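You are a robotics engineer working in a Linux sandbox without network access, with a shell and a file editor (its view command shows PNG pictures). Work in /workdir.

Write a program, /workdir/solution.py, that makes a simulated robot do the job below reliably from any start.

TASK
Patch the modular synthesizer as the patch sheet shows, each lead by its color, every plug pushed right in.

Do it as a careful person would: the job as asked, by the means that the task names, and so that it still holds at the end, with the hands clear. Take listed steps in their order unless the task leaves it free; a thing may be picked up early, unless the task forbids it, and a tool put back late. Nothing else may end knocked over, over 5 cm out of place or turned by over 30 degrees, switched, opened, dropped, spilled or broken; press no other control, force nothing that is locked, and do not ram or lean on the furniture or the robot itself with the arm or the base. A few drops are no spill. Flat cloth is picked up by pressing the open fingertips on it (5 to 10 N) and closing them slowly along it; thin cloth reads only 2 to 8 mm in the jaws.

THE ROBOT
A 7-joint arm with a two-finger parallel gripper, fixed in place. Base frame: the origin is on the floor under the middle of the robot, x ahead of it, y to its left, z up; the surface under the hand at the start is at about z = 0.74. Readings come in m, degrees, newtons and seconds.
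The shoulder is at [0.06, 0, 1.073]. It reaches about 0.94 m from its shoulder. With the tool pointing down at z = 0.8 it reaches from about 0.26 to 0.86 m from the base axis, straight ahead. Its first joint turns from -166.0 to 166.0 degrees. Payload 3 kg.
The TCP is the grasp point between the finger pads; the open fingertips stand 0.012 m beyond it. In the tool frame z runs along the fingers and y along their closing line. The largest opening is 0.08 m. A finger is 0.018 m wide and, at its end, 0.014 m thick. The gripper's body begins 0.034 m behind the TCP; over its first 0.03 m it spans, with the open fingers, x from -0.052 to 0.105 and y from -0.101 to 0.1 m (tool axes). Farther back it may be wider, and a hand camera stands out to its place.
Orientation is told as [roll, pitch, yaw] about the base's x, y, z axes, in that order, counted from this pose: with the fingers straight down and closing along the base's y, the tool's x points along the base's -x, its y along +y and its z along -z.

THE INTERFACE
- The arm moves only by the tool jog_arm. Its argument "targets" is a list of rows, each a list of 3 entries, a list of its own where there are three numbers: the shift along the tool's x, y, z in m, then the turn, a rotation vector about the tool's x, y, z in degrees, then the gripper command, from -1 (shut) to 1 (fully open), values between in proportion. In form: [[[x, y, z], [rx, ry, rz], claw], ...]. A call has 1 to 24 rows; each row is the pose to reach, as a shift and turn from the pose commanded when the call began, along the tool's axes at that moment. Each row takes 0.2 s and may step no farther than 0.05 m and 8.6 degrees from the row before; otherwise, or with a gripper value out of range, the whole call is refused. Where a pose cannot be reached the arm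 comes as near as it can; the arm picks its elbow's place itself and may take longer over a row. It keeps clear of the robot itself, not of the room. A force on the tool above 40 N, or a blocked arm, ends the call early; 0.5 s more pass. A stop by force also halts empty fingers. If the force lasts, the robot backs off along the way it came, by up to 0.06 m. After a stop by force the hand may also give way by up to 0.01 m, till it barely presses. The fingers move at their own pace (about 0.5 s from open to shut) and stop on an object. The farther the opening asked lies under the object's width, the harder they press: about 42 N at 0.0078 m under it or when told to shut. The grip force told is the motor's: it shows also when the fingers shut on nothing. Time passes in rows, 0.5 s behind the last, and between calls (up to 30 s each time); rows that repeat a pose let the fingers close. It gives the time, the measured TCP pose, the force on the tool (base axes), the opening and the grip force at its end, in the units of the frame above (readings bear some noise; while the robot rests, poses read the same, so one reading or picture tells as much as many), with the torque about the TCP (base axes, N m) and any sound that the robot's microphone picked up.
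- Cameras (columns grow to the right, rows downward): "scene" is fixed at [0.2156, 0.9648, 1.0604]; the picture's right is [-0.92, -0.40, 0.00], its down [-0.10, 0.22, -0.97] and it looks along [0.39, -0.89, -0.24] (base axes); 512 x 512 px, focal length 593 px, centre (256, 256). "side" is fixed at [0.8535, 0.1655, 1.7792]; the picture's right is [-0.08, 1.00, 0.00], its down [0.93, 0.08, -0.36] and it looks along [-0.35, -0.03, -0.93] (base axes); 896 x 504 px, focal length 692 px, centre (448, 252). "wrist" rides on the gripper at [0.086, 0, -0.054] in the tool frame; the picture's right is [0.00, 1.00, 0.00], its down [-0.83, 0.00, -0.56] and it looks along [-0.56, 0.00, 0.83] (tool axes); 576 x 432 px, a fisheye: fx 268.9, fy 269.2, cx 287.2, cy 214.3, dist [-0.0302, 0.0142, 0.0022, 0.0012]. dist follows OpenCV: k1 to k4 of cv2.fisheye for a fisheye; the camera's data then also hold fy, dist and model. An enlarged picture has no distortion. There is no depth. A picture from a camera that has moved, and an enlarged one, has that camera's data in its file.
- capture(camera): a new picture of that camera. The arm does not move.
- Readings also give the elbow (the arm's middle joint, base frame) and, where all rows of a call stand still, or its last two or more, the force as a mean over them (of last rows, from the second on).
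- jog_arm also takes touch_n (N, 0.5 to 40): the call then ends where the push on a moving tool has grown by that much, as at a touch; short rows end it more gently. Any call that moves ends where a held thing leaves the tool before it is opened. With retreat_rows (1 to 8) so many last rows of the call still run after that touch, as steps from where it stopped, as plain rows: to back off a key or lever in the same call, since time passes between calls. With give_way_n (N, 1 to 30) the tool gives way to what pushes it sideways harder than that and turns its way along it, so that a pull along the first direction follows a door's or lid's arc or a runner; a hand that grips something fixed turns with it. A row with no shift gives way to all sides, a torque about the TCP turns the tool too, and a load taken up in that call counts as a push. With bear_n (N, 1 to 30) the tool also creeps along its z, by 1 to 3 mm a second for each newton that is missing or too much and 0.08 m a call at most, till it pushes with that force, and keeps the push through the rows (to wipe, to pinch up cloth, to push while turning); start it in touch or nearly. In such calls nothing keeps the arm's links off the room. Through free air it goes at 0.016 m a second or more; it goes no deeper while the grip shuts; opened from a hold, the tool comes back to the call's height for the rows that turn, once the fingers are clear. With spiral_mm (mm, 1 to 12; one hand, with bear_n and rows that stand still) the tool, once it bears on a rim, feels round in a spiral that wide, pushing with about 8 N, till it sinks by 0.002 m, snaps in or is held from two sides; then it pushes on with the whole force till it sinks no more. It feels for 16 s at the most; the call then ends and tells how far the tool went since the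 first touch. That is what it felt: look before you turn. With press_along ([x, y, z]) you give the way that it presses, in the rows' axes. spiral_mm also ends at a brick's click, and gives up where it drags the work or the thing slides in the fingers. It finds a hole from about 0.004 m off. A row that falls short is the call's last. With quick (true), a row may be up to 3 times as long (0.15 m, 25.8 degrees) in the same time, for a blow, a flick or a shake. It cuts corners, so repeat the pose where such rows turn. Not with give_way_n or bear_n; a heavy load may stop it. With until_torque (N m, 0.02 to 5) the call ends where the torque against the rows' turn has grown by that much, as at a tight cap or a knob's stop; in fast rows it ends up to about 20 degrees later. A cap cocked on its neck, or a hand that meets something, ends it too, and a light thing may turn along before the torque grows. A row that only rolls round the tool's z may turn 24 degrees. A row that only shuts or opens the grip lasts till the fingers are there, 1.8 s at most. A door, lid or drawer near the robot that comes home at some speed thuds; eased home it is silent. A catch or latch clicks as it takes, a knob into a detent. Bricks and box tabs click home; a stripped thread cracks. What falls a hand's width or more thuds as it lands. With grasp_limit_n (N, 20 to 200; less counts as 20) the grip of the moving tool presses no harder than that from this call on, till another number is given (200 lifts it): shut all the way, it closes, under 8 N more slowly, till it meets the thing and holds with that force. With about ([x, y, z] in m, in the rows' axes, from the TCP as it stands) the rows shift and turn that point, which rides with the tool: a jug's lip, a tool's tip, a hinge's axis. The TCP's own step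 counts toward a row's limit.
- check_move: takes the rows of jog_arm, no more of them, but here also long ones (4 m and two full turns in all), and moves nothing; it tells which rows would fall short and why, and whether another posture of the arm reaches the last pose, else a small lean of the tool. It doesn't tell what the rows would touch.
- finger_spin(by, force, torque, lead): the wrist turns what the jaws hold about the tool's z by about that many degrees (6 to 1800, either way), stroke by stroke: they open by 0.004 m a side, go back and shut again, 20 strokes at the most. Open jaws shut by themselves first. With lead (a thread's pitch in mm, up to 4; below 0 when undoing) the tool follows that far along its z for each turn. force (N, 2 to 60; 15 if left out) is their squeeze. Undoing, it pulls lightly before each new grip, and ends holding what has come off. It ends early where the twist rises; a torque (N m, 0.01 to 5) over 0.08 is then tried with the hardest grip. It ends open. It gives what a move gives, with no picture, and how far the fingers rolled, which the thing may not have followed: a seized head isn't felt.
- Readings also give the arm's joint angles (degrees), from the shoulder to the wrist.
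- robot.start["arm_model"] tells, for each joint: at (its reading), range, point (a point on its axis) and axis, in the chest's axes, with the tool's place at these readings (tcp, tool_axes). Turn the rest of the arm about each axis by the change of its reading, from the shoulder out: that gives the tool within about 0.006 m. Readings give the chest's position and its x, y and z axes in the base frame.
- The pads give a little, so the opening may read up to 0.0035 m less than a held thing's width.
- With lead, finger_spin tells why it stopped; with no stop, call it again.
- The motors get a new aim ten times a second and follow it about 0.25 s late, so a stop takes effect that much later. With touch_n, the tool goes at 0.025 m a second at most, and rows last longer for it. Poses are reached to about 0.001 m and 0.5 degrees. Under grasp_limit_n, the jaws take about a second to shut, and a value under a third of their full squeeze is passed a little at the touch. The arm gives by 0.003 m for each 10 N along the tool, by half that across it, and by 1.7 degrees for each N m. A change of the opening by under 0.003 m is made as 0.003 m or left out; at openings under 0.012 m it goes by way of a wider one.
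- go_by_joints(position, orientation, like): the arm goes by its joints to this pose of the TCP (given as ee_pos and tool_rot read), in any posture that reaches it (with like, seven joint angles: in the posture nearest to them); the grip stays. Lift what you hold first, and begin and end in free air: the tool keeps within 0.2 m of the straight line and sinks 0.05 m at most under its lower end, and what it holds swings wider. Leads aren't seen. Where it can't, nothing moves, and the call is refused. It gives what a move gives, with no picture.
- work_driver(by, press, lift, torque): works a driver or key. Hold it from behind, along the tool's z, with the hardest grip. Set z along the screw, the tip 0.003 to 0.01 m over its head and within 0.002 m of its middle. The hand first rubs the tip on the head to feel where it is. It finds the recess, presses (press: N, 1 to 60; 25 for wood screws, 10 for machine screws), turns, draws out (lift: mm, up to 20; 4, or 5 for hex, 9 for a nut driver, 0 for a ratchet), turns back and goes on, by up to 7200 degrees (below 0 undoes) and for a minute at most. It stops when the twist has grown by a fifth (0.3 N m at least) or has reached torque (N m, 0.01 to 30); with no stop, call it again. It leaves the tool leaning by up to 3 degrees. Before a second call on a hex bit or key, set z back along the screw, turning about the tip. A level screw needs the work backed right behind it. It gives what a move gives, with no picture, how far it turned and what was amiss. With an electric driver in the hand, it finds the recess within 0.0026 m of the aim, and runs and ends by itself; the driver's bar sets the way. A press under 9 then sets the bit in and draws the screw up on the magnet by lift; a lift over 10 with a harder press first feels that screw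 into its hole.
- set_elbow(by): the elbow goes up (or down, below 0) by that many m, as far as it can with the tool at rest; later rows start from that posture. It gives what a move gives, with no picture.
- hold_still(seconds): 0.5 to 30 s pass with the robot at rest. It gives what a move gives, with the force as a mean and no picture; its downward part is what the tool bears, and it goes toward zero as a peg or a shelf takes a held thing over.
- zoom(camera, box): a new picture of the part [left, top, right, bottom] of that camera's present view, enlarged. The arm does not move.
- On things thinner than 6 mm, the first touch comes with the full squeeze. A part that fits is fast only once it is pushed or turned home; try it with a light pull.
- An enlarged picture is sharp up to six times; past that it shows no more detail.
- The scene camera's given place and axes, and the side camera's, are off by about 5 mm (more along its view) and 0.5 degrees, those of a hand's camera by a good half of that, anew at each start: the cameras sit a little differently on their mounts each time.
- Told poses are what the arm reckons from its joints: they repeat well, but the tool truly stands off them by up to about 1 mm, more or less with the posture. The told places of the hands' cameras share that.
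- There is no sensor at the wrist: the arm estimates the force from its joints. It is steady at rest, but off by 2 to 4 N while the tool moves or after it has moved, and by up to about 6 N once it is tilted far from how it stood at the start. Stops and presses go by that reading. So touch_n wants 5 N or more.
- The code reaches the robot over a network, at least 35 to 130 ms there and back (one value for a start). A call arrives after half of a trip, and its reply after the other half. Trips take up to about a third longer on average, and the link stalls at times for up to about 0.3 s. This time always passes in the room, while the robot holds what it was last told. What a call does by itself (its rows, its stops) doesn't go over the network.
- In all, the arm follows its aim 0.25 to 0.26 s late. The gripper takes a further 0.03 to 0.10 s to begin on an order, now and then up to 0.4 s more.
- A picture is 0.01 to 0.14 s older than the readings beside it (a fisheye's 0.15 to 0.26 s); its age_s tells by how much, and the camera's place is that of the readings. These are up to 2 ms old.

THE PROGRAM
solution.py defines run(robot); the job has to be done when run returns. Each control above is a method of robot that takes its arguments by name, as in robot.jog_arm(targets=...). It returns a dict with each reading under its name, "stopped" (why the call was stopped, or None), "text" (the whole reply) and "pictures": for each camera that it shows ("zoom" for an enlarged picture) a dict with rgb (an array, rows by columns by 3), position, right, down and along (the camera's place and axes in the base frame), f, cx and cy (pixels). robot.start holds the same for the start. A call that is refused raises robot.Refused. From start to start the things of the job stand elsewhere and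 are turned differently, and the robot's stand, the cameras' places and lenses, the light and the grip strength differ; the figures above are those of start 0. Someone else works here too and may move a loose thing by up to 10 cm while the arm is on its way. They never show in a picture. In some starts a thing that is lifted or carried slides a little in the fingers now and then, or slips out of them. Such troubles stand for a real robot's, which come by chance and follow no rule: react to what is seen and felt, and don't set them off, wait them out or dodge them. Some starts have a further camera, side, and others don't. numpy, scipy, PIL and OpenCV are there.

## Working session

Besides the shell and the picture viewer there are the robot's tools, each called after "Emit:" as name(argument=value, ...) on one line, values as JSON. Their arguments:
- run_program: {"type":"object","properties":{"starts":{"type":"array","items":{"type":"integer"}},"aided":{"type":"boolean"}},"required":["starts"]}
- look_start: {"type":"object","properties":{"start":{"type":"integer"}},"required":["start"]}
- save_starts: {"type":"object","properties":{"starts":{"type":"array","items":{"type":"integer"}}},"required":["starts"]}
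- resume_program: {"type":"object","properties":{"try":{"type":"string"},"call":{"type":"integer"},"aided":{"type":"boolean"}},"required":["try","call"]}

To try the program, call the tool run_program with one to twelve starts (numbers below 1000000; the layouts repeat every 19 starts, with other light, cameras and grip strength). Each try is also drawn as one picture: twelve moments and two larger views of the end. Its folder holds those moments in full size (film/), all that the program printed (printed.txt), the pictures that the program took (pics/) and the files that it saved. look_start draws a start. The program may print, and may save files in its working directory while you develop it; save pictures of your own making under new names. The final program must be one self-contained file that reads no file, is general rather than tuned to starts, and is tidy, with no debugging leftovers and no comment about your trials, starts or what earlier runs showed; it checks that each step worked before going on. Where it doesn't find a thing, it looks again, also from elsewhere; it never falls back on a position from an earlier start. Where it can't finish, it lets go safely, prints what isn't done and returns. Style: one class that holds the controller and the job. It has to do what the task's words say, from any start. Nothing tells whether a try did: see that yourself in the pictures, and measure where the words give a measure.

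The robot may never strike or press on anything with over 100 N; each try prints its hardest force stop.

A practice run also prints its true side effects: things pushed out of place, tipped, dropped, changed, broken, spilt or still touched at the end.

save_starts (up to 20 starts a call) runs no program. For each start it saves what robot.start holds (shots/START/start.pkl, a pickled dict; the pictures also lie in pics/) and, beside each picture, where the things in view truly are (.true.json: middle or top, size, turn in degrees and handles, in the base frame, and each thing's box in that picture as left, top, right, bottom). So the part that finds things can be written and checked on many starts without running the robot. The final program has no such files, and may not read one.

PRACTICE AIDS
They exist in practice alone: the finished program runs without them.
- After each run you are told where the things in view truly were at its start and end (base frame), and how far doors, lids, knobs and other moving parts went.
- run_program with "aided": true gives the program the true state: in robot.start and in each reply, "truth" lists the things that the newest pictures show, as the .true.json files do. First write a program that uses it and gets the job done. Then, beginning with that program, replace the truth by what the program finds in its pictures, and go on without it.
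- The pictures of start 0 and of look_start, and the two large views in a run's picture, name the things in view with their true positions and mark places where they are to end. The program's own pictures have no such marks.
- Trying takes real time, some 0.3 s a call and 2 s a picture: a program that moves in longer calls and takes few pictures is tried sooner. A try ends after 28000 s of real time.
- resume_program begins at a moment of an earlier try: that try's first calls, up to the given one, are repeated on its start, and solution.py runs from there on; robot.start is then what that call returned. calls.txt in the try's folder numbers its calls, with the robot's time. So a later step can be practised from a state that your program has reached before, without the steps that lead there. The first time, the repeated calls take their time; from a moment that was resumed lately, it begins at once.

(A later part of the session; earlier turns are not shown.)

```bash
cd /workdir; cat src/p5_hand.py
```

```text
    # ------------------------------------------------------------------ taking and laying plugs

    def middle(self, plug):
        return plug[0] + self.HOLD * plug[1]

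    def tail(self, plug):
        return plug[0] + self.TAIL * plug[1]

    def lying(self, middle, heading, tilt=0.0):
        """A plug on the table with its tail toward the heading; a tilted one stands on its pin."""
        axis = self.level(heading) * np.cos(tilt) + self.UP * np.sin(tilt)
        height = max(self.BARREL, (self.PIN + self.HOLD) * np.sin(tilt) + 0.002)
        return np.r_[middle[:2], self.TABLE_Z + height] - self.HOLD * axis, axis

    def grasp_pose(self, plug, lean, roll=0.0, flip=False):
        """The tool pose that takes a plug as low on the pads as a table under it would allow."""
        heading = np.arctan2(plug[1][1], plug[1][0])
        turn = (Rotation.from_rotvec(np.arcsin(plug[1][2]) * self.level(heading - np.pi / 2))
                * Rotation.from_rotvec(roll * self.level(heading))).as_matrix()
        heading += np.pi * flip
        height = 0.012 * np.cos(lean) + 0.009 * abs(np.sin(lean)) + 0.018 * min(abs(roll), 0.14) - 0.0048
        offset = height * self.UP + 0.003 * np.sin(lean) * self.level(heading)
        return self.middle(plug) + turn @ offset, turn @ self.attitude(heading, lean)

    def grasps(self, plug):
        """Tool poses that take a plug, the surest first; the last ones close along a wall of the case."""
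        for roll, lean, flip in itertools.product((0, 0.14, -0.14, 0.4, -0.4), (0, 0.35, -0.3, 0.7, 1.1), (0, 1)):
            yield self.grasp_pose(plug, lean, roll, flip)
        for out, quarter, pitch in itertools.product((0.0, 0.005), range(4), (0, 0.35, -0.3, 0.7)):
            heading = self.case[3] + quarter * np.pi / 2
            axes = self.attitude(heading, pitch)
            position = self.middle(plug) - 0.004 * axes[:, 2] + out * np.sign(pitch) * self.level(heading)
            position[2] = max(position[2], self.TABLE_Z + 0.0135 + 0.003 * abs(pitch))
            if abs(plug[1] @ axes[:, 1]) < 0.75:
                yield position, axes

    def release_pose(self, plug, grasp, spot):
        """The tool pose that lays a plug on a spot, as flat as the grasp allows."""
        x, _, z = plug[1] @ grasp[1]
        lean = np.arctan2(z * np.sign(x), abs(x))
        allowed = np.clip(lean, -0.31, 0.79)
        return self.above(self.grasp_pose(spot, allowed, flip=x > 0), 0.028 * np.sin(abs(lean - allowed)))

    def above(self, pose, height):
        return pose[0] + height * self.UP, pose[1]

    def is_free(self, poses, margin=0.003):
        return min(self.hand_clearance(*pose) for pose in poses) > margin

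    def in_steps(self, poses, step=0.11, turn=0.6):
        """The poses with others between them, near enough for nearly straight moves by joints."""
        return poses[:1] + [part for pair in zip(poses, poses[1:]) for part in self.between(*pair, step, turn)]

    def look_again(self, colour, plug, spread):
        """The plug's pose as the camera sees it now, or None if it is not near there."""
        picture = self.zoom(plug[0] + np.outer((-0.022, 0.048), plug[1]))
        seen, share = self.fit_plug([picture], colour, plug, spread)
        if share < 0.6 or np.linalg.norm(self.middle(seen) - self.middle(plug)) > 0.012:
            return None
        if abs(self.middle(seen)[2] - self.TABLE_Z - self.BARREL) < 0.002 and abs(seen[1][2]) < 0.07:
            return self.lying(self.middle(seen), np.arctan2(seen[1][1], seen[1][0]))
        return seen

    def aim(self, colour, plug, grasp, spread):
        """The plug as it is seen now and the grasp moved along with it; None if it is not seen."""
        seen = self.look_again(colour, plug, spread)
        if not seen or seen[1] @ plug[1] < np.cos(0.4):
            return None
        turn = np.arctan2(np.cross(plug[1], seen[1])[2], plug[1][:2] @ seen[1][:2])
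        turn = Rotation.from_rotvec(turn * self.UP).as_matrix()
        return seen, (self.middle(seen) + turn @ (grasp[0] - self.middle(plug)), turn @ grasp[1])

    def reach_down(self, plug, grasp, anywhere):
        """Lowers the open fingers round a plug, feeling for a free place; tells whether that is its barrel.

        With anywhere, its pin or the cable behind it will do as well.
        """
        places = [(0.0, self.GAP), (0.0, 0.017)]
        if anywhere and abs(plug[1][2]) < 0.2:
            places += [(-0.028, 0.012), (0.03, 0.014)]
        for along, opening in places:
            goal = (grasp[0] + along * plug[1] * (1, 1, 0), grasp[1])
            if along and not self.is_free([goal]):
                continue
            self.opening = opening + 0.025 * abs(plug[1] @ grasp[1][:, 1])
            self.jog(*self.above(goal, 0.025), rest=2)
            self.jog(*goal, step=0.003, rest=2, touch_n=8)
            if np.linalg.norm(self.pose[0] - goal[0]) < 0.005:
                return not along
            self.jog(self.pose[0] + 0.018 * self.UP)
        raise self.Trouble("something was under the fingers")

    def take(self, colour, plug, grasp, joints, anywhere=False):
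        """Goes over a plug, looks at it again and grips it; returns the plug as it lay.

        Without a colour it takes a bit of cable, and does not look.
        """
        self.set_opening(0.05)
        self.travel(self.above(grasp, self.OVER), joints)
        self.settle()
        aimed = colour and self.aim(colour, plug, grasp, (0.004, 0.004, 0.0003, 0.15, 0.01))
        if colour and not aimed and self.case_distance(self.middle(plug)) > 0.06:
            raise self.Trouble("the plug was no longer where it had been")
        plug, grasp = aimed or (plug, grasp)
        by_barrel = self.reach_down(plug, grasp, anywhere) and colour
        if by_barrel:
            plug, grasp = self.aim(colour, plug, grasp, (0.004, 0.002, 0.0003, 0.1, 0.01)) or (plug, grasp)
            if np.linalg.norm(self.pose[0] - grasp[0]) > 0.002:
                self.jog(*grasp, step=0.003, rest=2, touch_n=8)
        self.set_opening(0.0)
        self.trail = [(self.pose, self.joints)]
        if not (0.008 if by_barrel else 0.001) < self.state["opening"] < 0.018:
            raise self.Trouble("the fingers did not get it")
        return plug

    def lay_down(self, pose):
        """Lowers the held plug to a pose, or till it touches, and lets go."""
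        self.jog(*self.above(pose, 0.018))
        self.jog(*self.above(pose, 0.001), step=0.003, touch_n=7)
        self.set_opening(self.GAP)
        self.trail = []
        self.jog(self.pose[0] + self.OVER * self.UP)

    def route(self, start, end):
        """The points of a way over the table that leads round the front corners of the case."""
        gaps = self.case_distance(np.linspace(start, end, 20))
        if gaps[0] < 0 or gaps.min() > min(0.05, gaps[0] - 0.002, gaps[-1] - 0.002):
            return [start, end]
        v = max(self.to_panel(np.array([start, end]))[:, 1], key=abs)
        return [start, np.r_[self.from_panel(-0.13, np.sign(v) * 0.26)[:2], start[2]], end]

    def parking_spots(self, colour, near, *avoid, gap=0.125):
        """Free places for a plug, about that gap or more from the case, the nearest first."""
        points, rgb, seen = self.top_view(self.overview, self.from_panel(-0.1, 0), 0.6, 0.002)
        taken = np.any([self.colour_mask(rgb, each, 1) for each in self.HUES if each != colour], axis=0)
        room = ndimage.distance_transform_edt(~(taken & seen & (self.case_distance(points) > 0.005))) * 0.002
        points, room = points[::3, ::3].reshape(-1, 3), room[::3, ::3].ravel()
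        costs = (np.linalg.norm(points - near, axis=1) + 5 * np.maximum(0, 0.04 - room)
                 + 6 * np.maximum(0, 0.055 - self.from_edge(points))
                 + 5 * np.maximum(0, gap - self.case_distance(points))
                 + sum(5 * np.maximum(0, 0.06 - np.linalg.norm(points - place, axis=1)) for place in avoid)
                 + sum(4 * np.maximum(0, np.linalg.norm(points - p, axis=1) - 0.24) for p in self.seated_plugs(colour))
                 + 2 * np.maximum(0, self.to_panel(points)[:, 0] + 0.06)
                 + 3 * np.maximum(0, np.hypot(*points.T[:2]) - 0.68))
        spots = []
        for point in points[np.argsort(costs)[:1500]]:
            if len(spots) < 5 and self.from_edge(point) > 0.035 and all(
                    np.linalg.norm(point - spot) > 0.04 for spot in spots):
                spots.append(point)
        return spots

    def plan_shift(self, plug, spot, pull=None, high=False):
        """A grasp and a way that take a plug to a spot, or None.

        With a pull, the plug first makes that shift. A high way lifts the cable off the table, and comes
        down tail first.
        """
        for grasp in self.grasps(plug):
            end = self.release_pose(plug, grasp, spot)
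            if not self.is_free([grasp, end]):
                continue
            if high:
                ahead = (end[0] - 0.09 * self.unit(spot[1] * (1, 1, 0)), end[1])
                poses = self.in_steps([self.above(grasp, 0.04), self.above(grasp, 0.14), self.above(ahead, 0.17),
                                       self.above(end, 0.03)])
            else:
                start = [self.above(grasp, 0.04)] if pull is None else self.in_steps(
                    [self.above(grasp, 0.012), (grasp[0] + pull, grasp[1])], 0.04)
                way = self.route(start[-1][0], np.r_[end[0][:2], max(grasp[0][2], end[0][2]) + 0.04])
                poses = start + self.in_steps([(point, grasp[1]) for point in way[:-1]] + [(way[-1], end[1])])[1:]
            if self.is_free(poses):
                course, room = self.plan([self.above(grasp, self.OVER), grasp, *poses, end])
                if room > (0.1 if pull is None else 0.2):
                    return grasp, course[0], poses, course[2:-1], end
        return None

    def shift(self, colour, plug, spots, pull=None, high=False, by_cable=False):
        """Carries a plug to the first of the spots to which there is a way; tells whether there was one."""
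        way = next(filter(None, (self.plan_shift(plug, spot, pull, high) for spot in spots)), None)
        if way:
            grasp, joints, poses, course, end = way
            self.take(None if by_cable else colour, plug, grasp, joints, anywhere=not by_cable)
            self.jog(self.pose[0] + (poses[0][0][2] - self.pose[0][2]) * self.UP)
            self.carry(poses[1:], course[1:], most=12 if pull is not None else 6.5 * by_cable)
            self.lay_down(end)
            self.last_seen[colour] = (self.middle(plug) + 2 * end[0]) / 3
        return bool(way)

    def ready(self, spots, tilt=0.0):
        """Plugs on those spots with their tails toward the back, as they are best taken for pushing in."""
        return [self.lying(spot, self.case[3], tilt) for spot in spots]

    def move_case(self, side, inward, backward=0.0):
        """Lifts a front corner of the case by its cheek and moves it toward the other end, and back or forth."""
        back, left, _ = self.panel_axes()
        shift = backward * back - side * inward * left
        give = 0.007 * self.unit(shift)
        swing = -side * backward / (2 * self.CHEEK) * self.UP
        grasp = (self.from_panel(-0.09, side * self.CHEEK, -0.016), self.attitude(self.case[3]))
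        course, _ = self.plan([self.above(grasp, 0.08), grasp, (grasp[0] + shift, grasp[1])])
        if not course:
            raise self.Trouble("the corner of the case was out of reach")
        self.set_opening(self.GAP)
        self.travel(self.above(grasp, 0.08), course[0])
        self.jog(*grasp, step=0.005, rest=2, touch_n=8)
        self.jog(grasp[0] + 0.02 * back, step=0.001, rest=2, touch_n=5)
        self.set_opening(0.0)
        if not 0.011 < self.state["opening"] < 0.017:
            raise self.Trouble("the fingers did not get the cheek of the case")
        position, axes = self.pose
        steps = [(0, 0.008), (0, 0.016), (0, 0.02), *zip(np.linspace(0, 1, 8)[1:], np.linspace(0.02, 0.023, 7)),
                 (1, 0.023), (1, 0.014), (0.93, 0.008)]
        self.follow([(position + share * (shift + give) + up * self.UP,
                      Rotation.from_rotvec(share * swing).as_matrix() @ axes) for share, up in steps])
        if self.state["wrist_force"][2] < -6:
            self.jog(self.pose[0] - 0.01 * self.UP, step=0.002, touch_n=7)
        self.set_opening(self.GAP)
        self.jog(self.pose[0] - 0.01 * back)
        self.jog(self.pose[0] + 0.1 * self.UP)

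    def way_home(self):
        """The move of a corner that takes the case back toward its own place; None if it stands there."""
        if self.case_home is None:
            return None
        moves = []
        for side in (1, -1):
            corner = (-self.CASE_HALF[0], side * self.CHEEK, 0)
            u, v, _ = self.to_panel(self.from_panel(*corner, case=self.case_home)) - corner
            moves.append((side, *np.clip([-side * v, u], (0, -0.04), 0.06)))
        move = max(moves, key=lambda move: np.hypot(*move[1:]))
        return move if np.hypot(*move[1:]) > 0.018 else None

    def put_case_back(self):
        """Takes the case back to where it stood before a lead was got out from under it."""
        self.check_case()
        for _ in range(6):
            if self.way_home():
                self.move_case(*self.way_home())
                self.check_case()
        self.case_left, self.case_home = self.case - self.case_home, None
```

```bash
cd /workdir; cat src/p6_insert.py; cat src/dev.py src/x0.py
```

```text
    # ------------------------------------------------------------------ pushing plugs in

    def first_way(self, grasp, lean, jack, side, out):
        """The way for a lead's first plug: it lifts the lead and lands the other plug before the case."""
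        height = self.TABLE_Z + self.HANG
        v = np.clip(self.JACKS[jack][1] + 0.03 * side, -0.14, 0.14)
        over = np.r_[self.from_panel(-np.clip(self.from_edge(self.from_panel(0, v)) - 0.08, 0.125, out), v)[:2], height]
        droop = 0.09 * self.panel_axes()[0]     # the free plug hangs this far behind the held one
        points = np.array(self.route(np.r_[grasp[0][:2], height] + droop, over)) - droop
        axes = self.attitude(self.case[3], lean)
        return [self.above(grasp, 0.04), (points[0], grasp[1])] + [(point, axes) for point in points[1:]]

    def second_way(self, grasp, axes, jack, first):
        """The way for a lead's second plug: up and back, so that the loop comes to lie behind the jacks."""
        u, v = self.JACKS[jack]
        between = (v + self.JACKS[first][1]) / 2
        back = max(b for b in (0.0, 0.03, 0.06) if b == 0 or self.is_free(
            [(self.from_panel(b, between, 0.11), axes)], 0.05))
        return [self.above(grasp, 0.04), self.above(grasp, 0.1), (self.from_panel(u, between, 0.18), axes),
                (self.from_panel(u + back, between, 0.13), axes)]

    def plan_insertion(self, plug, jack, first=None, side=0):
        """A grasp and a way that take a plug to a jack, or None; first is the jack with the other plug."""
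        best = (0.06, None)
        for out, turn, lean in itertools.product((0.16,) if first else (0.16, 0.125), (0.0, 0.2, -0.2, 0.45, -0.45),
                                                 (0.66, 0.78, 0.56)):
            grasp = self.grasp_pose(plug, lean)
            tip = (plug[0] - self.PIN * plug[1] - grasp[0]) @ grasp[1]
            axes = self.attitude(self.case[3] + turn, lean - np.pi / 2)
            home = (self.from_panel(*self.JACKS[jack], -self.PIN) - axes @ tip, axes)
            if best[0] > 0.12 or not self.is_free([grasp, home]):
                continue
            way = self.second_way(grasp, axes, jack, first) if first else self.first_way(grasp, lean, jack, side, out)
            poses = self.in_steps(way + [self.above(home, self.PIN + 0.035)])
            course, room = self.plan([home, *poses[::-1], grasp, self.above(grasp, self.OVER)])
            if room - 0.1 * abs(turn) > best[0] and self.is_free(poses):
                best = (room - 0.1 * abs(turn), (grasp, course[-1], poses, course[-3:0:-1]))
        return best[1]

    def sight_hole(self, jack):
        """Where a jack is as seen from just above it.

        Only errors across the line of sight show, and level errors are likelier than those in height.
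        """
        hole = self.from_panel(*self.JACKS[jack])
        picture = self.zoom(hole + np.outer((-0.055, 0.055), self.panel_axes()[1]))
        seen = (self.sight_jacks(picture, 0.006) or self.sight_jacks(picture, 0.012)
                or self.sight_jacks(picture, 0.006, least=0.58))
        if not seen:
            return None
        error = np.r_[np.median([seen[name] - self.JACKS[name] for name in seen], axis=0), 0] @ self.panel_axes()
        spread = np.array([2.3, 2.3, 1])
        sight = self.unit((hole - picture["position"]) / spread)
        return hole + error - (error / spread @ sight) * sight * spread

    def sight_tip(self, colour, front, axis):
        """The held plug's tip in the tool frame; None if the plug has turned in the fingers."""
        position, axes = self.pose
        held = (position + axes @ front, axes @ axis)
        picture = self.zoom(held[0] + np.outer((-0.022, 0.046), held[1]))
        turned, share = self.fit_plug([picture], colour, held, (0.003, 0.001, 0.001, 0.005, 0.15), axes[:, 1])
        if share > 0.4 and turned[1] @ held[1] < np.cos(0.3):
            return None
        seen, share = self.fit_plug([picture], colour, held, (0.003, 0.001, 0.0001, 0.005, 0.002), axes[:, 1])
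        seen = seen if share > 0.3 else held
        return (seen[0] - self.PIN * seen[1] - position) @ axes

    def move_tip(self, tip, point, axes, **options):
        """Moves a point of the tool frame to a place; returns the height at which it ends."""
        self.jog(point - self.pose[1] @ tip, axes, **options)
        return (self.pose[0] + self.pose[1] @ tip)[2]

    def feel_for(self, hole, tip):
        """Feels for a hole with the pin's tip; tells whether the pin has sunk into it.

        The search leans to the back, since the weight of a lead turns its plug's tip toward the front.
        """
        axes, rim = self.pose[1], hole[2]
        for u, v in ((0, 0), (1.8, 0), (3.6, 0), (-1.8, 0), (5.4, 0), (0.9, -1.5), (0.9, 1.5), (-0.9, -1.5),
                     (-0.9, 1.5), (7.2, 0), (-3.6, 0), (9, 0), (2.7, -1.5), (2.7, 1.5), (4.5, -1.5), (4.5, 1.5)):
            aim = hole + (v * axes[:, 1] - u * self.unit(axes[:, 0] * (1, 1, 0))) / 1000
            self.move_tip(tip, aim + 0.004 * self.UP, axes, step=0.015, rest=2)
            self.move_tip(tip, aim + 0.003 * self.UP, axes, rest=2)
            height = self.move_tip(tip, aim - 0.007 * self.UP, axes, step=0.001, rest=2, touch_n=7)
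            if height < rim - 0.0025:
                return True
            rim = min(rim, height + 0.0007)
            self.jog(self.pose[0] + 0.006 * self.UP)
        return False

    def rock(self, unloaded):
        """Moves the pressing hand to each side in turn till a jammed pin slides on; tells whether it did."""
        (start, axes), snaps = self.pose, self.snaps
        front = self.unit(axes[:, 0] * (1, 1, 0))
        for way in (front, -front, axes[:, 1], -axes[:, 1]):
            for steps in range(1, 6):
                whole = self.jog(self.pose[0] + 0.0015 * way, rest=1)
                if not whole or self.snaps > snaps or self.pose[0][2] < start[2] - 0.0015:
                    return True
                if (unloaded - self.state["wrist_force"]) @ way > 9:
                    break
            self.jog(self.pose[0] - 0.0015 * steps * way, step=0.002, rest=1)
        return False

    def push(self, floor):
        """Pushes down firmly, giving way to sideways loads; tells whether something held the hand above the floor."""
        unloaded, snaps = np.array(self.state["wrist_force"]), self.snaps
        for _ in range(12):
            firm = self.state["wrist_force"][2] > 27
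            if self.pose[0][2] < floor or firm and (self.snaps > snaps or not self.rock(unloaded)):
                break
            force = np.array(self.state["wrist_force"])
            aside = 0.00015 * (force - unloaded) * (1, 1, 0)
            depth = min(0.0003 * (33 - force[2]), self.pose[0][2] - floor + 0.002)
            self.jog(self.pose[0] + aside - depth * self.UP, step=0.001, rest=2)
        held = self.pose[0][2] >= floor
        self.jog(self.pose[0] + 0.00022 * max(0, self.state["wrist_force"][2] - 3) * self.UP, rest=2)
        return held

    def plug_in(self, colour, jack, front, axis):
        """Puts the plug that is held over a jack into it; tells whether it has gone in."""
        self.settle()
        hole, tip, snaps = self.sight_hole(jack), self.sight_tip(colour, front, axis), self.snaps
        if hole is None or tip is None or not self.feel_for(hole, tip):
            return False
        held = self.push((hole - self.pose[1] @ tip)[2] - self.PIN - 0.003)
        if self.snaps > snaps:
            self.firm.add(jack)
        return held or jack in self.firm or self.stands_in(colour, jack)[0] is not None

    def put_aside(self, colour, plug, grasp, jack):
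        """Takes the held plug from over the panel, back along its way at first, to a free spot before the case."""
        self.jog(self.pose[0] + 0.05 * self.UP, step=0.005)
        v = self.JACKS[jack][1]
        second = colour in self.seated.values()
        near = self.from_panel(-0.15, v - (0 if second else 0.12 * np.sign(v)), -self.CASE_HEIGHT)
        others = [] if second else [self.from_panel(-0.14, v, -self.CASE_HEIGHT)]
        spots = self.ready(self.parking_spots(colour, near, *others, gap=0.07), self.LEANING * second)
        for _ in range(3):
            self.glide(*self.trail.pop())
            for spot in spots:
                end = self.release_pose(plug, grasp, spot)
                poses = self.in_steps([self.pose, self.above(end, 0.14), self.above(end, 0.04)])[1:]
                course, _ = self.plan([*poses, end], from_here=True)
                if course and self.is_free([*poses, end]):
                    self.carry(poses, course)
                    self.last_seen[colour] = end[0]
                    return self.lay_down(end)
        return None

    def insert(self, colour, plug, jack, way):
        """Takes a lying plug and pushes it into a jack."""
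        grasp, joints, poses, course = way
        rising = sum(np.allclose(pose[0][:2], grasp[0][:2]) for pose in poses)
        plug = self.take(colour, plug, grasp, joints)
        if self.state["opening"] > 0.0125:
            raise self.Trouble("the fingers got more than the plug")
        grasp = position, axes = self.pose
        front, axis = (plug[0] - position) @ axes * (1, 0, 1), self.unit(plug[1] @ axes * (1, 0, 1))
        self.jog(position + 0.04 * self.UP)
        self.carry(poses[1:rising], course[1:rising], most=6.5)
        self.carry(poses[rising:], course[rising:])
        if not self.plug_in(colour, jack, front, axis):
            self.put_aside(colour, plug, grasp, jack)
            raise self.Trouble("the plug did not find its jack")
        self.set_opening(self.GAP)
        self.seated[jack], self.trail = colour, []
        self.last_seen[colour] = self.from_panel(-0.15, self.JACKS[jack][1], -self.CASE_HEIGHT)
        position, axes = self.pose
        self.jog(position - 0.04 * axes[:, 2], step=0.01)
        self.jog(position - 0.045 * axes[:, 2] + 0.08 * self.UP)
        if jack not in self.firm:
            self.make_sure(jack)

    def press_home(self, jack):
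        """Shuts the fingertips on a standing plug's boot and presses on the shoulder of its barrel."""
        for turn, pitch in itertools.product((0, 0.4, -0.4), (-0.15, 0.15, -0.45)):
            axes = self.attitude(self.case[3] + turn, pitch)
            grasp = (self.from_panel(*self.JACKS[jack], 0.036) - 0.012 * axes[:, 2], axes)
            start = (grasp[0] + 0.07 * self.UP - 0.03 * self.level(self.case[3] + turn), axes)
            course, room = self.plan([start, grasp])
            if room > 0.1 and self.hand_clearance(*grasp) > 0.002:
                self.set_opening(self.GAP)
                self.travel(start, course[0])
                self.jog(*grasp, step=0.005, rest=2, touch_n=10)
                self.set_opening(0.0)
                if 0.002 < self.state["opening"] < 0.013 and self.push(grasp[0][2] - 0.011):
                    self.firm.add(jack)
                self.set_opening(self.GAP)
                self.jog(*start, step=0.015)
                return

    def make_sure(self, jack):
        """Looks at the plug in a jack, and presses it home as long as it stands proud."""
        colour, allowed = self.seated[jack], 0.0013
        for turn in (0.3, -0.3, 0.0, 0.7, -0.7, 0.0):
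            self.look_at(self.from_panel(*self.JACKS[jack], 0.015), 0.22, self.case[3] + turn, -0.4)
            proud, picture = self.stands_in(colour, jack)
            if proud is None:
                if jack in self.sight_jacks(picture, 0.003, among=[jack]):
                    self.firm.discard(jack)
                    break
            elif proud < allowed and jack in self.firm:
                self.sure.add(jack)
                return
            else:
                self.press_home(jack)
                allowed = min(allowed + 0.0005, 0.0022)
        if jack not in self.firm:
            del self.seated[jack]
        raise self.Trouble(f"its plug was not seen to be right in {jack}")



# ======================= dev harness =======================
import time, pickle, traceback, json
LOG = open('log.txt', 'w')
def log(*a):
    print(*a, file=LOG); LOG.flush()
def r4(x, n=4): return np.round(np.asarray(x, float), n).tolist()
class Proxy:
    def __init__(s, robot):
        s._r = robot; s.start = robot.start; s.Refused = robot.Refused; s.n = 0; s.truth = None; s.t = 0
    def __getattr__(s, name):
        f = getattr(s._r, name)
        def g(**kw):
            s.n += 1
            try: o = f(**kw)
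            except s.Refused as e:
                log(f'   [{s.n}] {name} REFUSED {e} {str(kw)[:0] + str([r4(v, 2) for v in kw.values()]) if name[0] == "g" else ""}'); s.n -= 1; raise
            if 'truth' in o: s.truth = o['truth']
            s.t = o.get('t', s.t)
            if name in ('jog_arm', 'go_by_joints'):
                heard = [l for l in o['text'].split('\n') if l.startswith('heard')]
                log(f"   [{s.n}] {name[:3]} t{o['t']} p{o['ee_pos']} r{o['tool_rot']} F{o['wrist_force']} op{o['opening']} q{np.round(o['joint angles']).astype(int).tolist()}", (o['stopped'] or '')[:60], *heard)
            elif name in ('capture', 'zoom'):
                log(f'   [{s.n}] {name}')
            return o
        return g
def trace(name, show=lambda s, a, r: ''):
    f = getattr(Patcher, name)
    def g(s, *a, **k):
        t = time.process_time()
        try: r = f(s, *a, **k)
        except Patcher.Trouble as e:
            log(f'{name} TROUBLE {e}'); raise
        log(f'{name} {show(s, a, r)} ' + (f'cpu{time.process_time()-t:.0f}' if time.process_time()-t > 3 else ''))
        return r
    setattr(Patcher, name, g)
trace('fit_panel', lambda s, a, r: (r, [len(f) for _, f in a[0]], r4(s.case), r4(s.errors * 1000, 1)))
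def pl(s, plug):
    a = plug[1] @ s.panel_axes().T
    return f"{np.round(s.to_panel(s.middle(plug)) * 1000).astype(int).tolist()} hd{np.degrees(np.arctan2(a[1], a[0])):.0f} tl{np.degrees(np.arcsin(a[2])):.0f}"
def true_err(s, colour, plug):
    T = [t for t in (s.robot.truth or []) if t['name'] == colour + ' patch plug']
    if not T: return ''
    c = plug[0] + 0.0115 * plug[1]; t = min(T, key=lambda t: np.linalg.norm(t['centre'] - c))
    return f"err{r4((np.array(t['centre']) - c) @ s.panel_axes().T * 1000, 1)} T{90 - t.get('tilt', 0)}"
trace('find_plugs', lambda s, a, r: (a[0], [pl(s, p) + f' cr{c:.2f} ' + true_err(s, a[0], p) for p, c in zip(r[0], r[1])]))
trace('caught_at', lambda s, a, r: r and (r4(s.to_panel(r[0].mean(0)), 3), r4(np.sort(s.to_panel(r[0])[:, 1])[[0, -1]], 3), round(r[1], 3)))
def att(s, R): return np.round(Rotation.from_matrix(s.panel_axes() @ R @ s.TOOL_DOWN).as_euler('xyz', degrees=True)).astype(int).tolist()
trace('take', lambda s, a, r: (a[0], att(s, a[2][1]), pl(s, r), true_err(s, a[0] or '', r)))
trace('plan_insertion', lambda s, a, r: (pl(s, a[0]), a[1], r is not None))
trace('plan_shift', lambda s, a, r: (pl(s, a[0]), '->', pl(s, a[1]), a[3] and 'high' or a[2] is not None and r4(a[2] @ s.panel_axes().T, 2), r is not None))
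trace('feel_for', lambda s, a, r: (r, att(s, s.pose[1])))
trace('push', lambda s, a, r: r)
_attempt = Patcher.attempt
class Enough(BaseException): pass
LIMIT = 8
def attempt(s, *a):
    ok = _attempt(s, *a)
    s.bad = getattr(s, 'bad', 0) + (not ok)
    if s.bad >= LIMIT: raise Enough()
    return ok
Patcher.attempt = attempt
trace('move_case', lambda s, a, r: r4(a))
trace('reach_down', lambda s, a, r: (r, round(float(s.opening), 3))); trace('put_aside'); trace('stir'); trace('press_home'); trace('put_case_back'); trace('unfold', lambda s, a, r: r)
trace('cable_in_air', lambda s, a, r: [pl(s, p) for p in r])
trace('cable_piece', lambda s, a, r: r and pl(s, r))
trace('sight_hole', lambda s, a, r: (a[0], r is not None and r4((s.to_panel(r) - np.r_[s.JACKS[a[0]], 0]) * 1000, 1)))
def tip_err(s, a, r):
    T = [t for t in (s.robot.truth or []) if t['name'] == a[0] + ' patch plug']
    if not T or r is None: return r is not None
    t = min(T, key=lambda t: np.linalg.norm(t['centre'] - s.pose[0]))
    return r4((np.array(t['centre']) - 0.0255 * s.UP - s.pose[0] - s.pose[1] @ r) @ s.panel_axes().T * 1000, 1), 'T', t.get('tilt')
trace('sight_tip', tip_err)
trace('stands_in', lambda s, a, r: (a, r[0] and round(float(r[0]) * 1000, 2))); trace('rock', lambda s, a, r: r); trace('plug_in', lambda s, a, r: (r, a[1] in s.firm))
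trace('fit_either_way', lambda s, a, r: (len(a[0]), pl(s, r[0]), round(r[1], 2), true_err(s, a[1], r[0])))
trace('read_sheet', lambda s, a, r: len(r))
trace('find_case', lambda s, a, r: r4(s.case))
for name in ('begin_lead', 'finish_lead'): trace(name, lambda s, a, r: '=' * 10)
def run(robot):
    s = Patcher(Proxy(robot))
    try: s.run()
    except Enough: log('GAVE UP')
    finally: log('END', s.robot.t, 'cpu', time.process_time())
```

```bash
cd /workdir; cat src/p3_synth.py; ls runs | tail -30
```

```text
    # ------------------------------------------------------------------ the synthesizer

    def stripes(self, u, v):
        """The panel's pattern of light and dark modules, and where it holds."""
        light = ((np.abs(u) < 0.064) & (np.abs(v) < 0.19) & (np.round(v / self.MODULE_WIDTH) % 2 == 0)
                 & (np.hypot(u - 0.037, v % (self.MODULE_WIDTH / 2) - 0.019) > 0.011))
        return light.astype(np.float32), (np.abs(u) < 0.07) & (np.abs(v) < 0.204)

    def guess_case(self, picture):
        """The panel frame that best fits the pattern of modules in a wide picture."""
        cell = 0.007
        x, y = np.meshgrid(np.arange(-0.6, 1.2, cell), np.arange(-1.1, 1.1, cell), indexing="ij")
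        points = np.stack([x, y, np.full_like(x, self.TABLE_Z + self.CASE_HEIGHT)], -1)
        seen = self.in_view(picture, points)
        shade = np.log(self.brightness(self.rectify(picture, points)) + 8)
        shade = cv2.GaussianBlur(np.where(seen, shade - np.median(shade[seen]), 0).astype(np.float32), (0, 0), 0.7)
        dx, dy = np.mgrid[-31:32, -31:32] * cell
        bearing, radius = np.arctan2(y, x), np.hypot(x, y)
        best = (-1, None)
        for heading in np.radians(np.arange(-180, 180, 5)):
            c, s = np.cos(heading), np.sin(heading)
            light, inside = self.stripes(dx * c + dy * s, dy * c - dx * s)
            pattern = np.where(inside, light - light[inside].mean(), 0).astype(np.float32)
            window, count = inside.astype(np.float32), inside.sum()
            spread = cv2.filter2D(shade * shade, -1, window) - cv2.filter2D(shade, -1, window) ** 2 / count
            score = cv2.filter2D(shade, -1, pattern / np.linalg.norm(pattern)) / np.sqrt(spread + 0.05 * count)
            score *= (np.cos(bearing - heading) > 0.1) & (radius > 0.3) & (radius < 1.0)
            at = np.unravel_index(score.argmax(), score.shape)
            if score[at] > best[0]:
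                best = (score[at], np.r_[points[at], heading])
        return best

    def sight_jacks(self, picture, reach, among=None, least=0.72):
        """The free jacks that a picture shows near their expected places, with their (u, v) in it."""
        cell, half = 0.0003, 24
        radius = np.hypot(*np.mgrid[-half:half + 1, -half:half + 1]) * cell
        span = half + int(reach / cell)
        du, dv = np.mgrid[-span:span + 1, -span:span + 1] * cell
        found = {}
        for name in among or [name for name in self.JACKS if name not in self.seated]:
            u, v = self.JACKS[name]
            if not self.in_view(picture, self.from_panel(u, v), 20):
                continue
            ground = 135 if round(v / self.MODULE_WIDTH) % 2 == 0 else 30
            pattern = np.select([radius < 0.0024, radius < 0.0053], [25, 85], ground).astype(np.float32)
            patch = self.brightness(self.rectify(picture, self.from_panel(u + du, v + dv)))
            score = cv2.matchTemplate(patch, cv2.GaussianBlur(pattern, (0, 0), 1.5), cv2.TM_CCOEFF_NORMED)
            i, j = np.unravel_index(score.argmax(), score.shape)
            if score[i, j] > least and 0 < min(i, j) and max(i, j) < len(score) - 1:
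                peaks = [(a - c) / (2 * (a - 2 * b + c)) for a, b, c in (score[i - 1:i + 2, j], score[i, j - 1:j + 2])]
                found[name] = (u, v) + (np.array([i, j]) + peaks + half - span) * cell
        return found

    def fit_panel(self, views):
        """Fits the panel frame, and the robot's errors until they are known, to sighted jacks; tells how many agree."""
        views = [(picture, np.array([self.JACKS[name] for name in found]),
                  self.project(picture, self.from_panel(*np.transpose(list(found.values())))))
                 for picture, found in views if found]
        if sum(len(spots) for _, spots, _ in views) < 3:
            return 0
        first = np.r_[self.case, self.errors * self.calibrated]
        spread = np.array([0.05, 0.05, 0.0, 0.2] + [0.004] * 6 + [0.0007] * 7)
        free = 4 if self.calibrated else len(spread)

        def unpack(change):
            return np.split(first + np.r_[change, np.zeros(len(spread) - free)] * spread, [4])

        def misses(change):
            case, errors = unpack(change)
            gaps = []
            for picture, spots, pixels in views:
                jacks = self.from_panel(*spots.T, case=case)
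                size = np.linalg.norm(jacks - picture["position"], axis=1, keepdims=True) / picture["f"]
                gaps.append((self.project(picture, jacks, errors) - pixels) * size)
            return np.concatenate(gaps)

        change = np.zeros(free)
        for scale in (30, 10, 2):
            change = least_squares(lambda c: np.r_[misses(c).ravel() / 0.0003, c], change,
                                   loss="cauchy", f_scale=scale).x
        agree = int((np.linalg.norm(misses(change), axis=1) < 0.002).sum())
        if agree >= 3:
            self.case, self.errors = unpack(change)
        return agree

    def modules_agree(self, picture):
        """Whether the modules lie where they should; the jacks alone would also fit a shift by one of them."""
        u, v = np.mgrid[-0.06:0.061:0.003, -0.186:0.187:0.003]
        shade = np.log(self.brightness(self.rectify(picture, self.from_panel(u, v))) + 8)
        return np.corrcoef(shade.ravel(), self.stripes(u, v)[0].ravel())[0, 1] > 0.62

    def confirm_case(self, picture):
        """Refines the panel frame on the jacks in a picture; tells whether enough of them agree."""
        before = self.case
        for reach in (0.016, 0.004):
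            agree = self.fit_panel([(picture, self.sight_jacks(picture, reach))])
        free = [spot for name, spot in self.JACKS.items() if name not in self.seated]
        in_view = self.in_view(picture, self.from_panel(*np.transpose(free)), 20).sum()
        if agree < max(3, 0.4 * in_view) or not self.modules_agree(picture):
            self.case = before
            return False
        return True

    def find_case(self):
        """Finds the synthesizer, looking round the table until its jacks confirm it."""
        bearing = np.arctan2(*self.pose[0][1::-1])
        for turn in (None, 0.0, -0.6, 0.6, -1.2, 1.2):
            if turn is not None:
                self.case = None
                self.look_at(0.62 * self.level(bearing + turn) + self.TABLE_Z * self.UP, 0.55, bearing + turn, 0)
            picture = self.capture()
            score, guess = self.guess_case(picture)
            if score < 0.35:
                continue
            self.case = guess
            self.look_at(self.from_panel(0, 0), 0.33, guess[3], 0.1)
            picture = self.capture()
            self.case = self.guess_case(picture)[1]
            if self.confirm_case(picture):
                return
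        raise self.Trouble("the synthesizer was not found")

    def check_case(self):
        """Makes sure that the synthesizer stands where it did, or finds it again."""
        self.set_opening(0.08)
        self.look_at(self.from_panel(0, 0), 0.3, self.case[3], 0.15)
        picture = self.capture()
        errors = [np.linalg.norm(spot - self.JACKS[name]) for name, spot in self.sight_jacks(picture, 0.004).items()]
        stands = sum(error < 0.0015 for error in errors) >= max(2, 0.6 * len(errors)) and self.modules_agree(picture)
        if not stands and not self.confirm_case(picture):
            self.find_case()

    def calibrate(self):
        """Measures the robot's errors and the panel frame from several sides."""
        self.calibrated = False
        close, wide = [], []
        for v, distance, turn, pitch in ((0.0, 0.30, 0.0, 0.3), (0.08, 0.22, 0.7, 0.2),
                                         (-0.08, 0.22, -0.7, 0.2), (0.0, 0.3, 0.0, -0.25)):
            self.look_at(self.from_panel(-0.03, v), distance, self.case[3] + turn, pitch)
            wide.append(self.capture())
            close += [self.zoom(self.from_panel(-0.02, side + np.array([-0.1, 0.1]))) for side in (-0.09, 0.09)]
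        for reach in (0.013, 0.006):
            views = [(picture, self.sight_jacks(picture, reach)) for picture in close]
            agree = self.fit_panel(views)
        if agree < max(24, 0.85 * sum(len(found) for _, found in views)) or sum(bool(found) for _, found in views) < 7:
            raise self.Trouble("the camera could not be calibrated on the jacks")
        self.calibrated = True
        self.study_table(wide)

    def study_table(self, pictures):
        """Takes the white balance from the table top and finds its front edge."""
        cell = 0.002
        u, v = np.meshgrid(np.arange(-0.55, -0.085, cell), np.arange(-0.4, 0.4, cell), indexing="ij")
        points = self.from_panel(u, v, -self.CASE_HEIGHT)
        tops = [self.rectify(picture, points) for picture in pictures]
        self.white = np.median(np.array(tops)[:, (u > -0.15) & (np.abs(v) < 0.2)], axis=(0, 1))
        self.white /= self.white.mean()
        steps = []
        for picture, top in zip(pictures, tops):
            step = np.abs(ndimage.gaussian_filter(np.log(self.brightness(top) + 8), (1, 3), order=(1, 0)))
            steps.append(np.where(self.in_view(picture, points, 3), np.minimum(step, 0.02), np.nan))
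        steps = np.sort(steps, axis=0)
        step = np.where(np.isnan(steps[1]), 0, steps[0])    # only lines at table height agree between views
        slopes, offsets = np.arange(-0.7, 0.7, 0.01), np.arange(-0.45, -0.14, cell)
        rows = (offsets[:, None, None] + slopes[:, None] * v[0, ::4] - u[0, 0]) / cell
        columns = np.broadcast_to(np.arange(0, v.shape[1], 4), rows.shape)
        score = ndimage.map_coordinates(step, [rows, columns], order=1).mean(-1)
        i, j = np.unravel_index(score.argmax(), score.shape)
        normal = self.unit(np.array([-1, slopes[j], 0])) @ self.panel_axes()
        self.edge = (normal, normal @ self.from_panel(offsets[i], 0))

    def from_edge(self, points):
        """How far points lie inside the table's front edge."""
        return self.edge[1] - points @ self.edge[0]

    # ------------------------------------------------------------------ the patch sheet

    def sheet_frame(self, u, v, h, turn):
        back, left = self.level(self.case[3] + turn), self.level(self.case[3] + turn + np.pi / 2)
        up = back * np.sin(self.SHEET_LEAN) + self.UP * np.cos(self.SHEET_LEAN)
        return self.from_panel(u, v, h), np.array([up, left, np.cross(up, left)])

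    def sheet_view(self, picture, frame, grid):
        """The colours at a grid of panel places (u, v) in the diagram."""
        return self.rectify(picture, frame[0] + self.DIAGRAM_SCALE * np.stack(grid, -1) @ frame[1][:2])

    def find_sheet(self, picture):
        """The frame of the diagram: the one in which it shows the panel's two dark modules."""
        def pattern(u, v):
            dark = (np.abs(u) < 0.064) & (np.abs(np.abs(v) - self.MODULE_WIDTH) < self.MODULE_WIDTH / 2)
            dots = np.min([np.hypot(u - a, v - b) for a, b in self.JACKS.values()], axis=0) < 0.006
            return cv2.GaussianBlur(np.where(dots, 0.5, 1 - dark).astype(np.float32), (0, 0), 0.7)

        def match(place, grid, model):
            seen = self.brightness(self.sheet_view(picture, self.sheet_frame(*place), grid))
            return cv2.matchTemplate(seen, model, cv2.TM_CCOEFF_NORMED)

        cell, tries = 0.004, []
        model, wide = pattern(*np.mgrid[-19:20, -40:41] * cell), np.mgrid[-25:26, -105:106] * cell
        for u in np.arange(0.15, 0.45, 0.03):
            for turn in np.arange(-0.6, 0.61, 0.15):
                _, score, _, (j, i) = cv2.minMaxLoc(match((u, 0, self.DIAGRAM_HEIGHT, turn), wide, model))
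                origin, axes = self.sheet_frame(u, 0, self.DIAGRAM_HEIGHT, turn)
                middle = origin + self.DIAGRAM_SCALE * cell * np.array([i - 6, j - 65]) @ axes[:2]
                tries.append((score, *self.to_panel(middle), turn))
        grid = np.mgrid[-38:36, -92:93] * cell / 2
        model, simplex = pattern(*grid), np.r_[np.zeros((1, 4)), np.diag([0.01, 0.005, 0.005, 0.08])]
        fits = [minimize(lambda place: -float(match(place, grid, model)[0, 0]), first, method="Nelder-Mead",
                         options={"initial_simplex": first + simplex, "xatol": 3e-4})
                for _, *first in sorted(tries)[-3:]]
        best = min(fits, key=lambda fit: fit.fun)
        return self.sheet_frame(*best.x) if best.fun < -0.7 else None

    def read_diagram(self, picture, frame):
        """For each colour, the jacks that carry a dot of it."""
        du, dv = np.mgrid[-14:15, -14:15] * 0.001
        patch = {}
        for name, (u, v) in self.JACKS.items():
            seen = self.sheet_view(picture, frame, (u + du, v + dv))
            for colour in self.HUES:
                if ndimage.distance_transform_edt(self.tint(seen, colour, slack=0.37)[1])[7:-7, 7:-7].max() > 4.2:
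                    patch.setdefault(colour, []).append(name)
        return patch

    def read_sheet(self):
        """The patch as {colour: two jacks}, once two looks at the sheet agree on it."""
        readings = []
        for v, distance, pitch in ((0.03, 0.52, -0.45), (None, 0.42, -0.4), (-0.15, 0.55, -0.4),
                                   (0.2, 0.55, -0.4), (None, 0.5, -0.2), (None, 0.6, -0.3)):
            known = v is None and self.sheet is not None
            middle = self.sheet[0] if known else self.from_panel(0.26, v or 0, self.DIAGRAM_HEIGHT)
            try:
                self.look_at(middle - 0.04 * self.UP, distance, self.case[3], pitch)
            except self.Trouble:
                continue
            picture = self.zoom(middle + np.outer((-1, 1), self.panel_axes()[1]) * (0.24 if known else 0.36))
            frame = self.find_sheet(picture)
            if frame is None:
                continue
            self.sheet = frame
            patch = self.read_diagram(picture, frame)
            if patch and all(len(jacks) == 2 for jacks in patch.values()):
                if patch in readings:
                    return patch
                readings.append(patch)
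        raise self.Trouble("the patch sheet could not be read")

040_start73
040_start74
040_start75
041_start1
041_start2
041_start7
042_start106
042_start65
042_start68
042_start72
042_start74
042_start76
042_start84
042_start87
042_start88
042_start89
042_start91
042_start93
043_start77
043_start78
043_start79
043_start80
043_start81
043_start82
043_start83
043_start85
043_start86
043_start90
043_start92
043_start94
```

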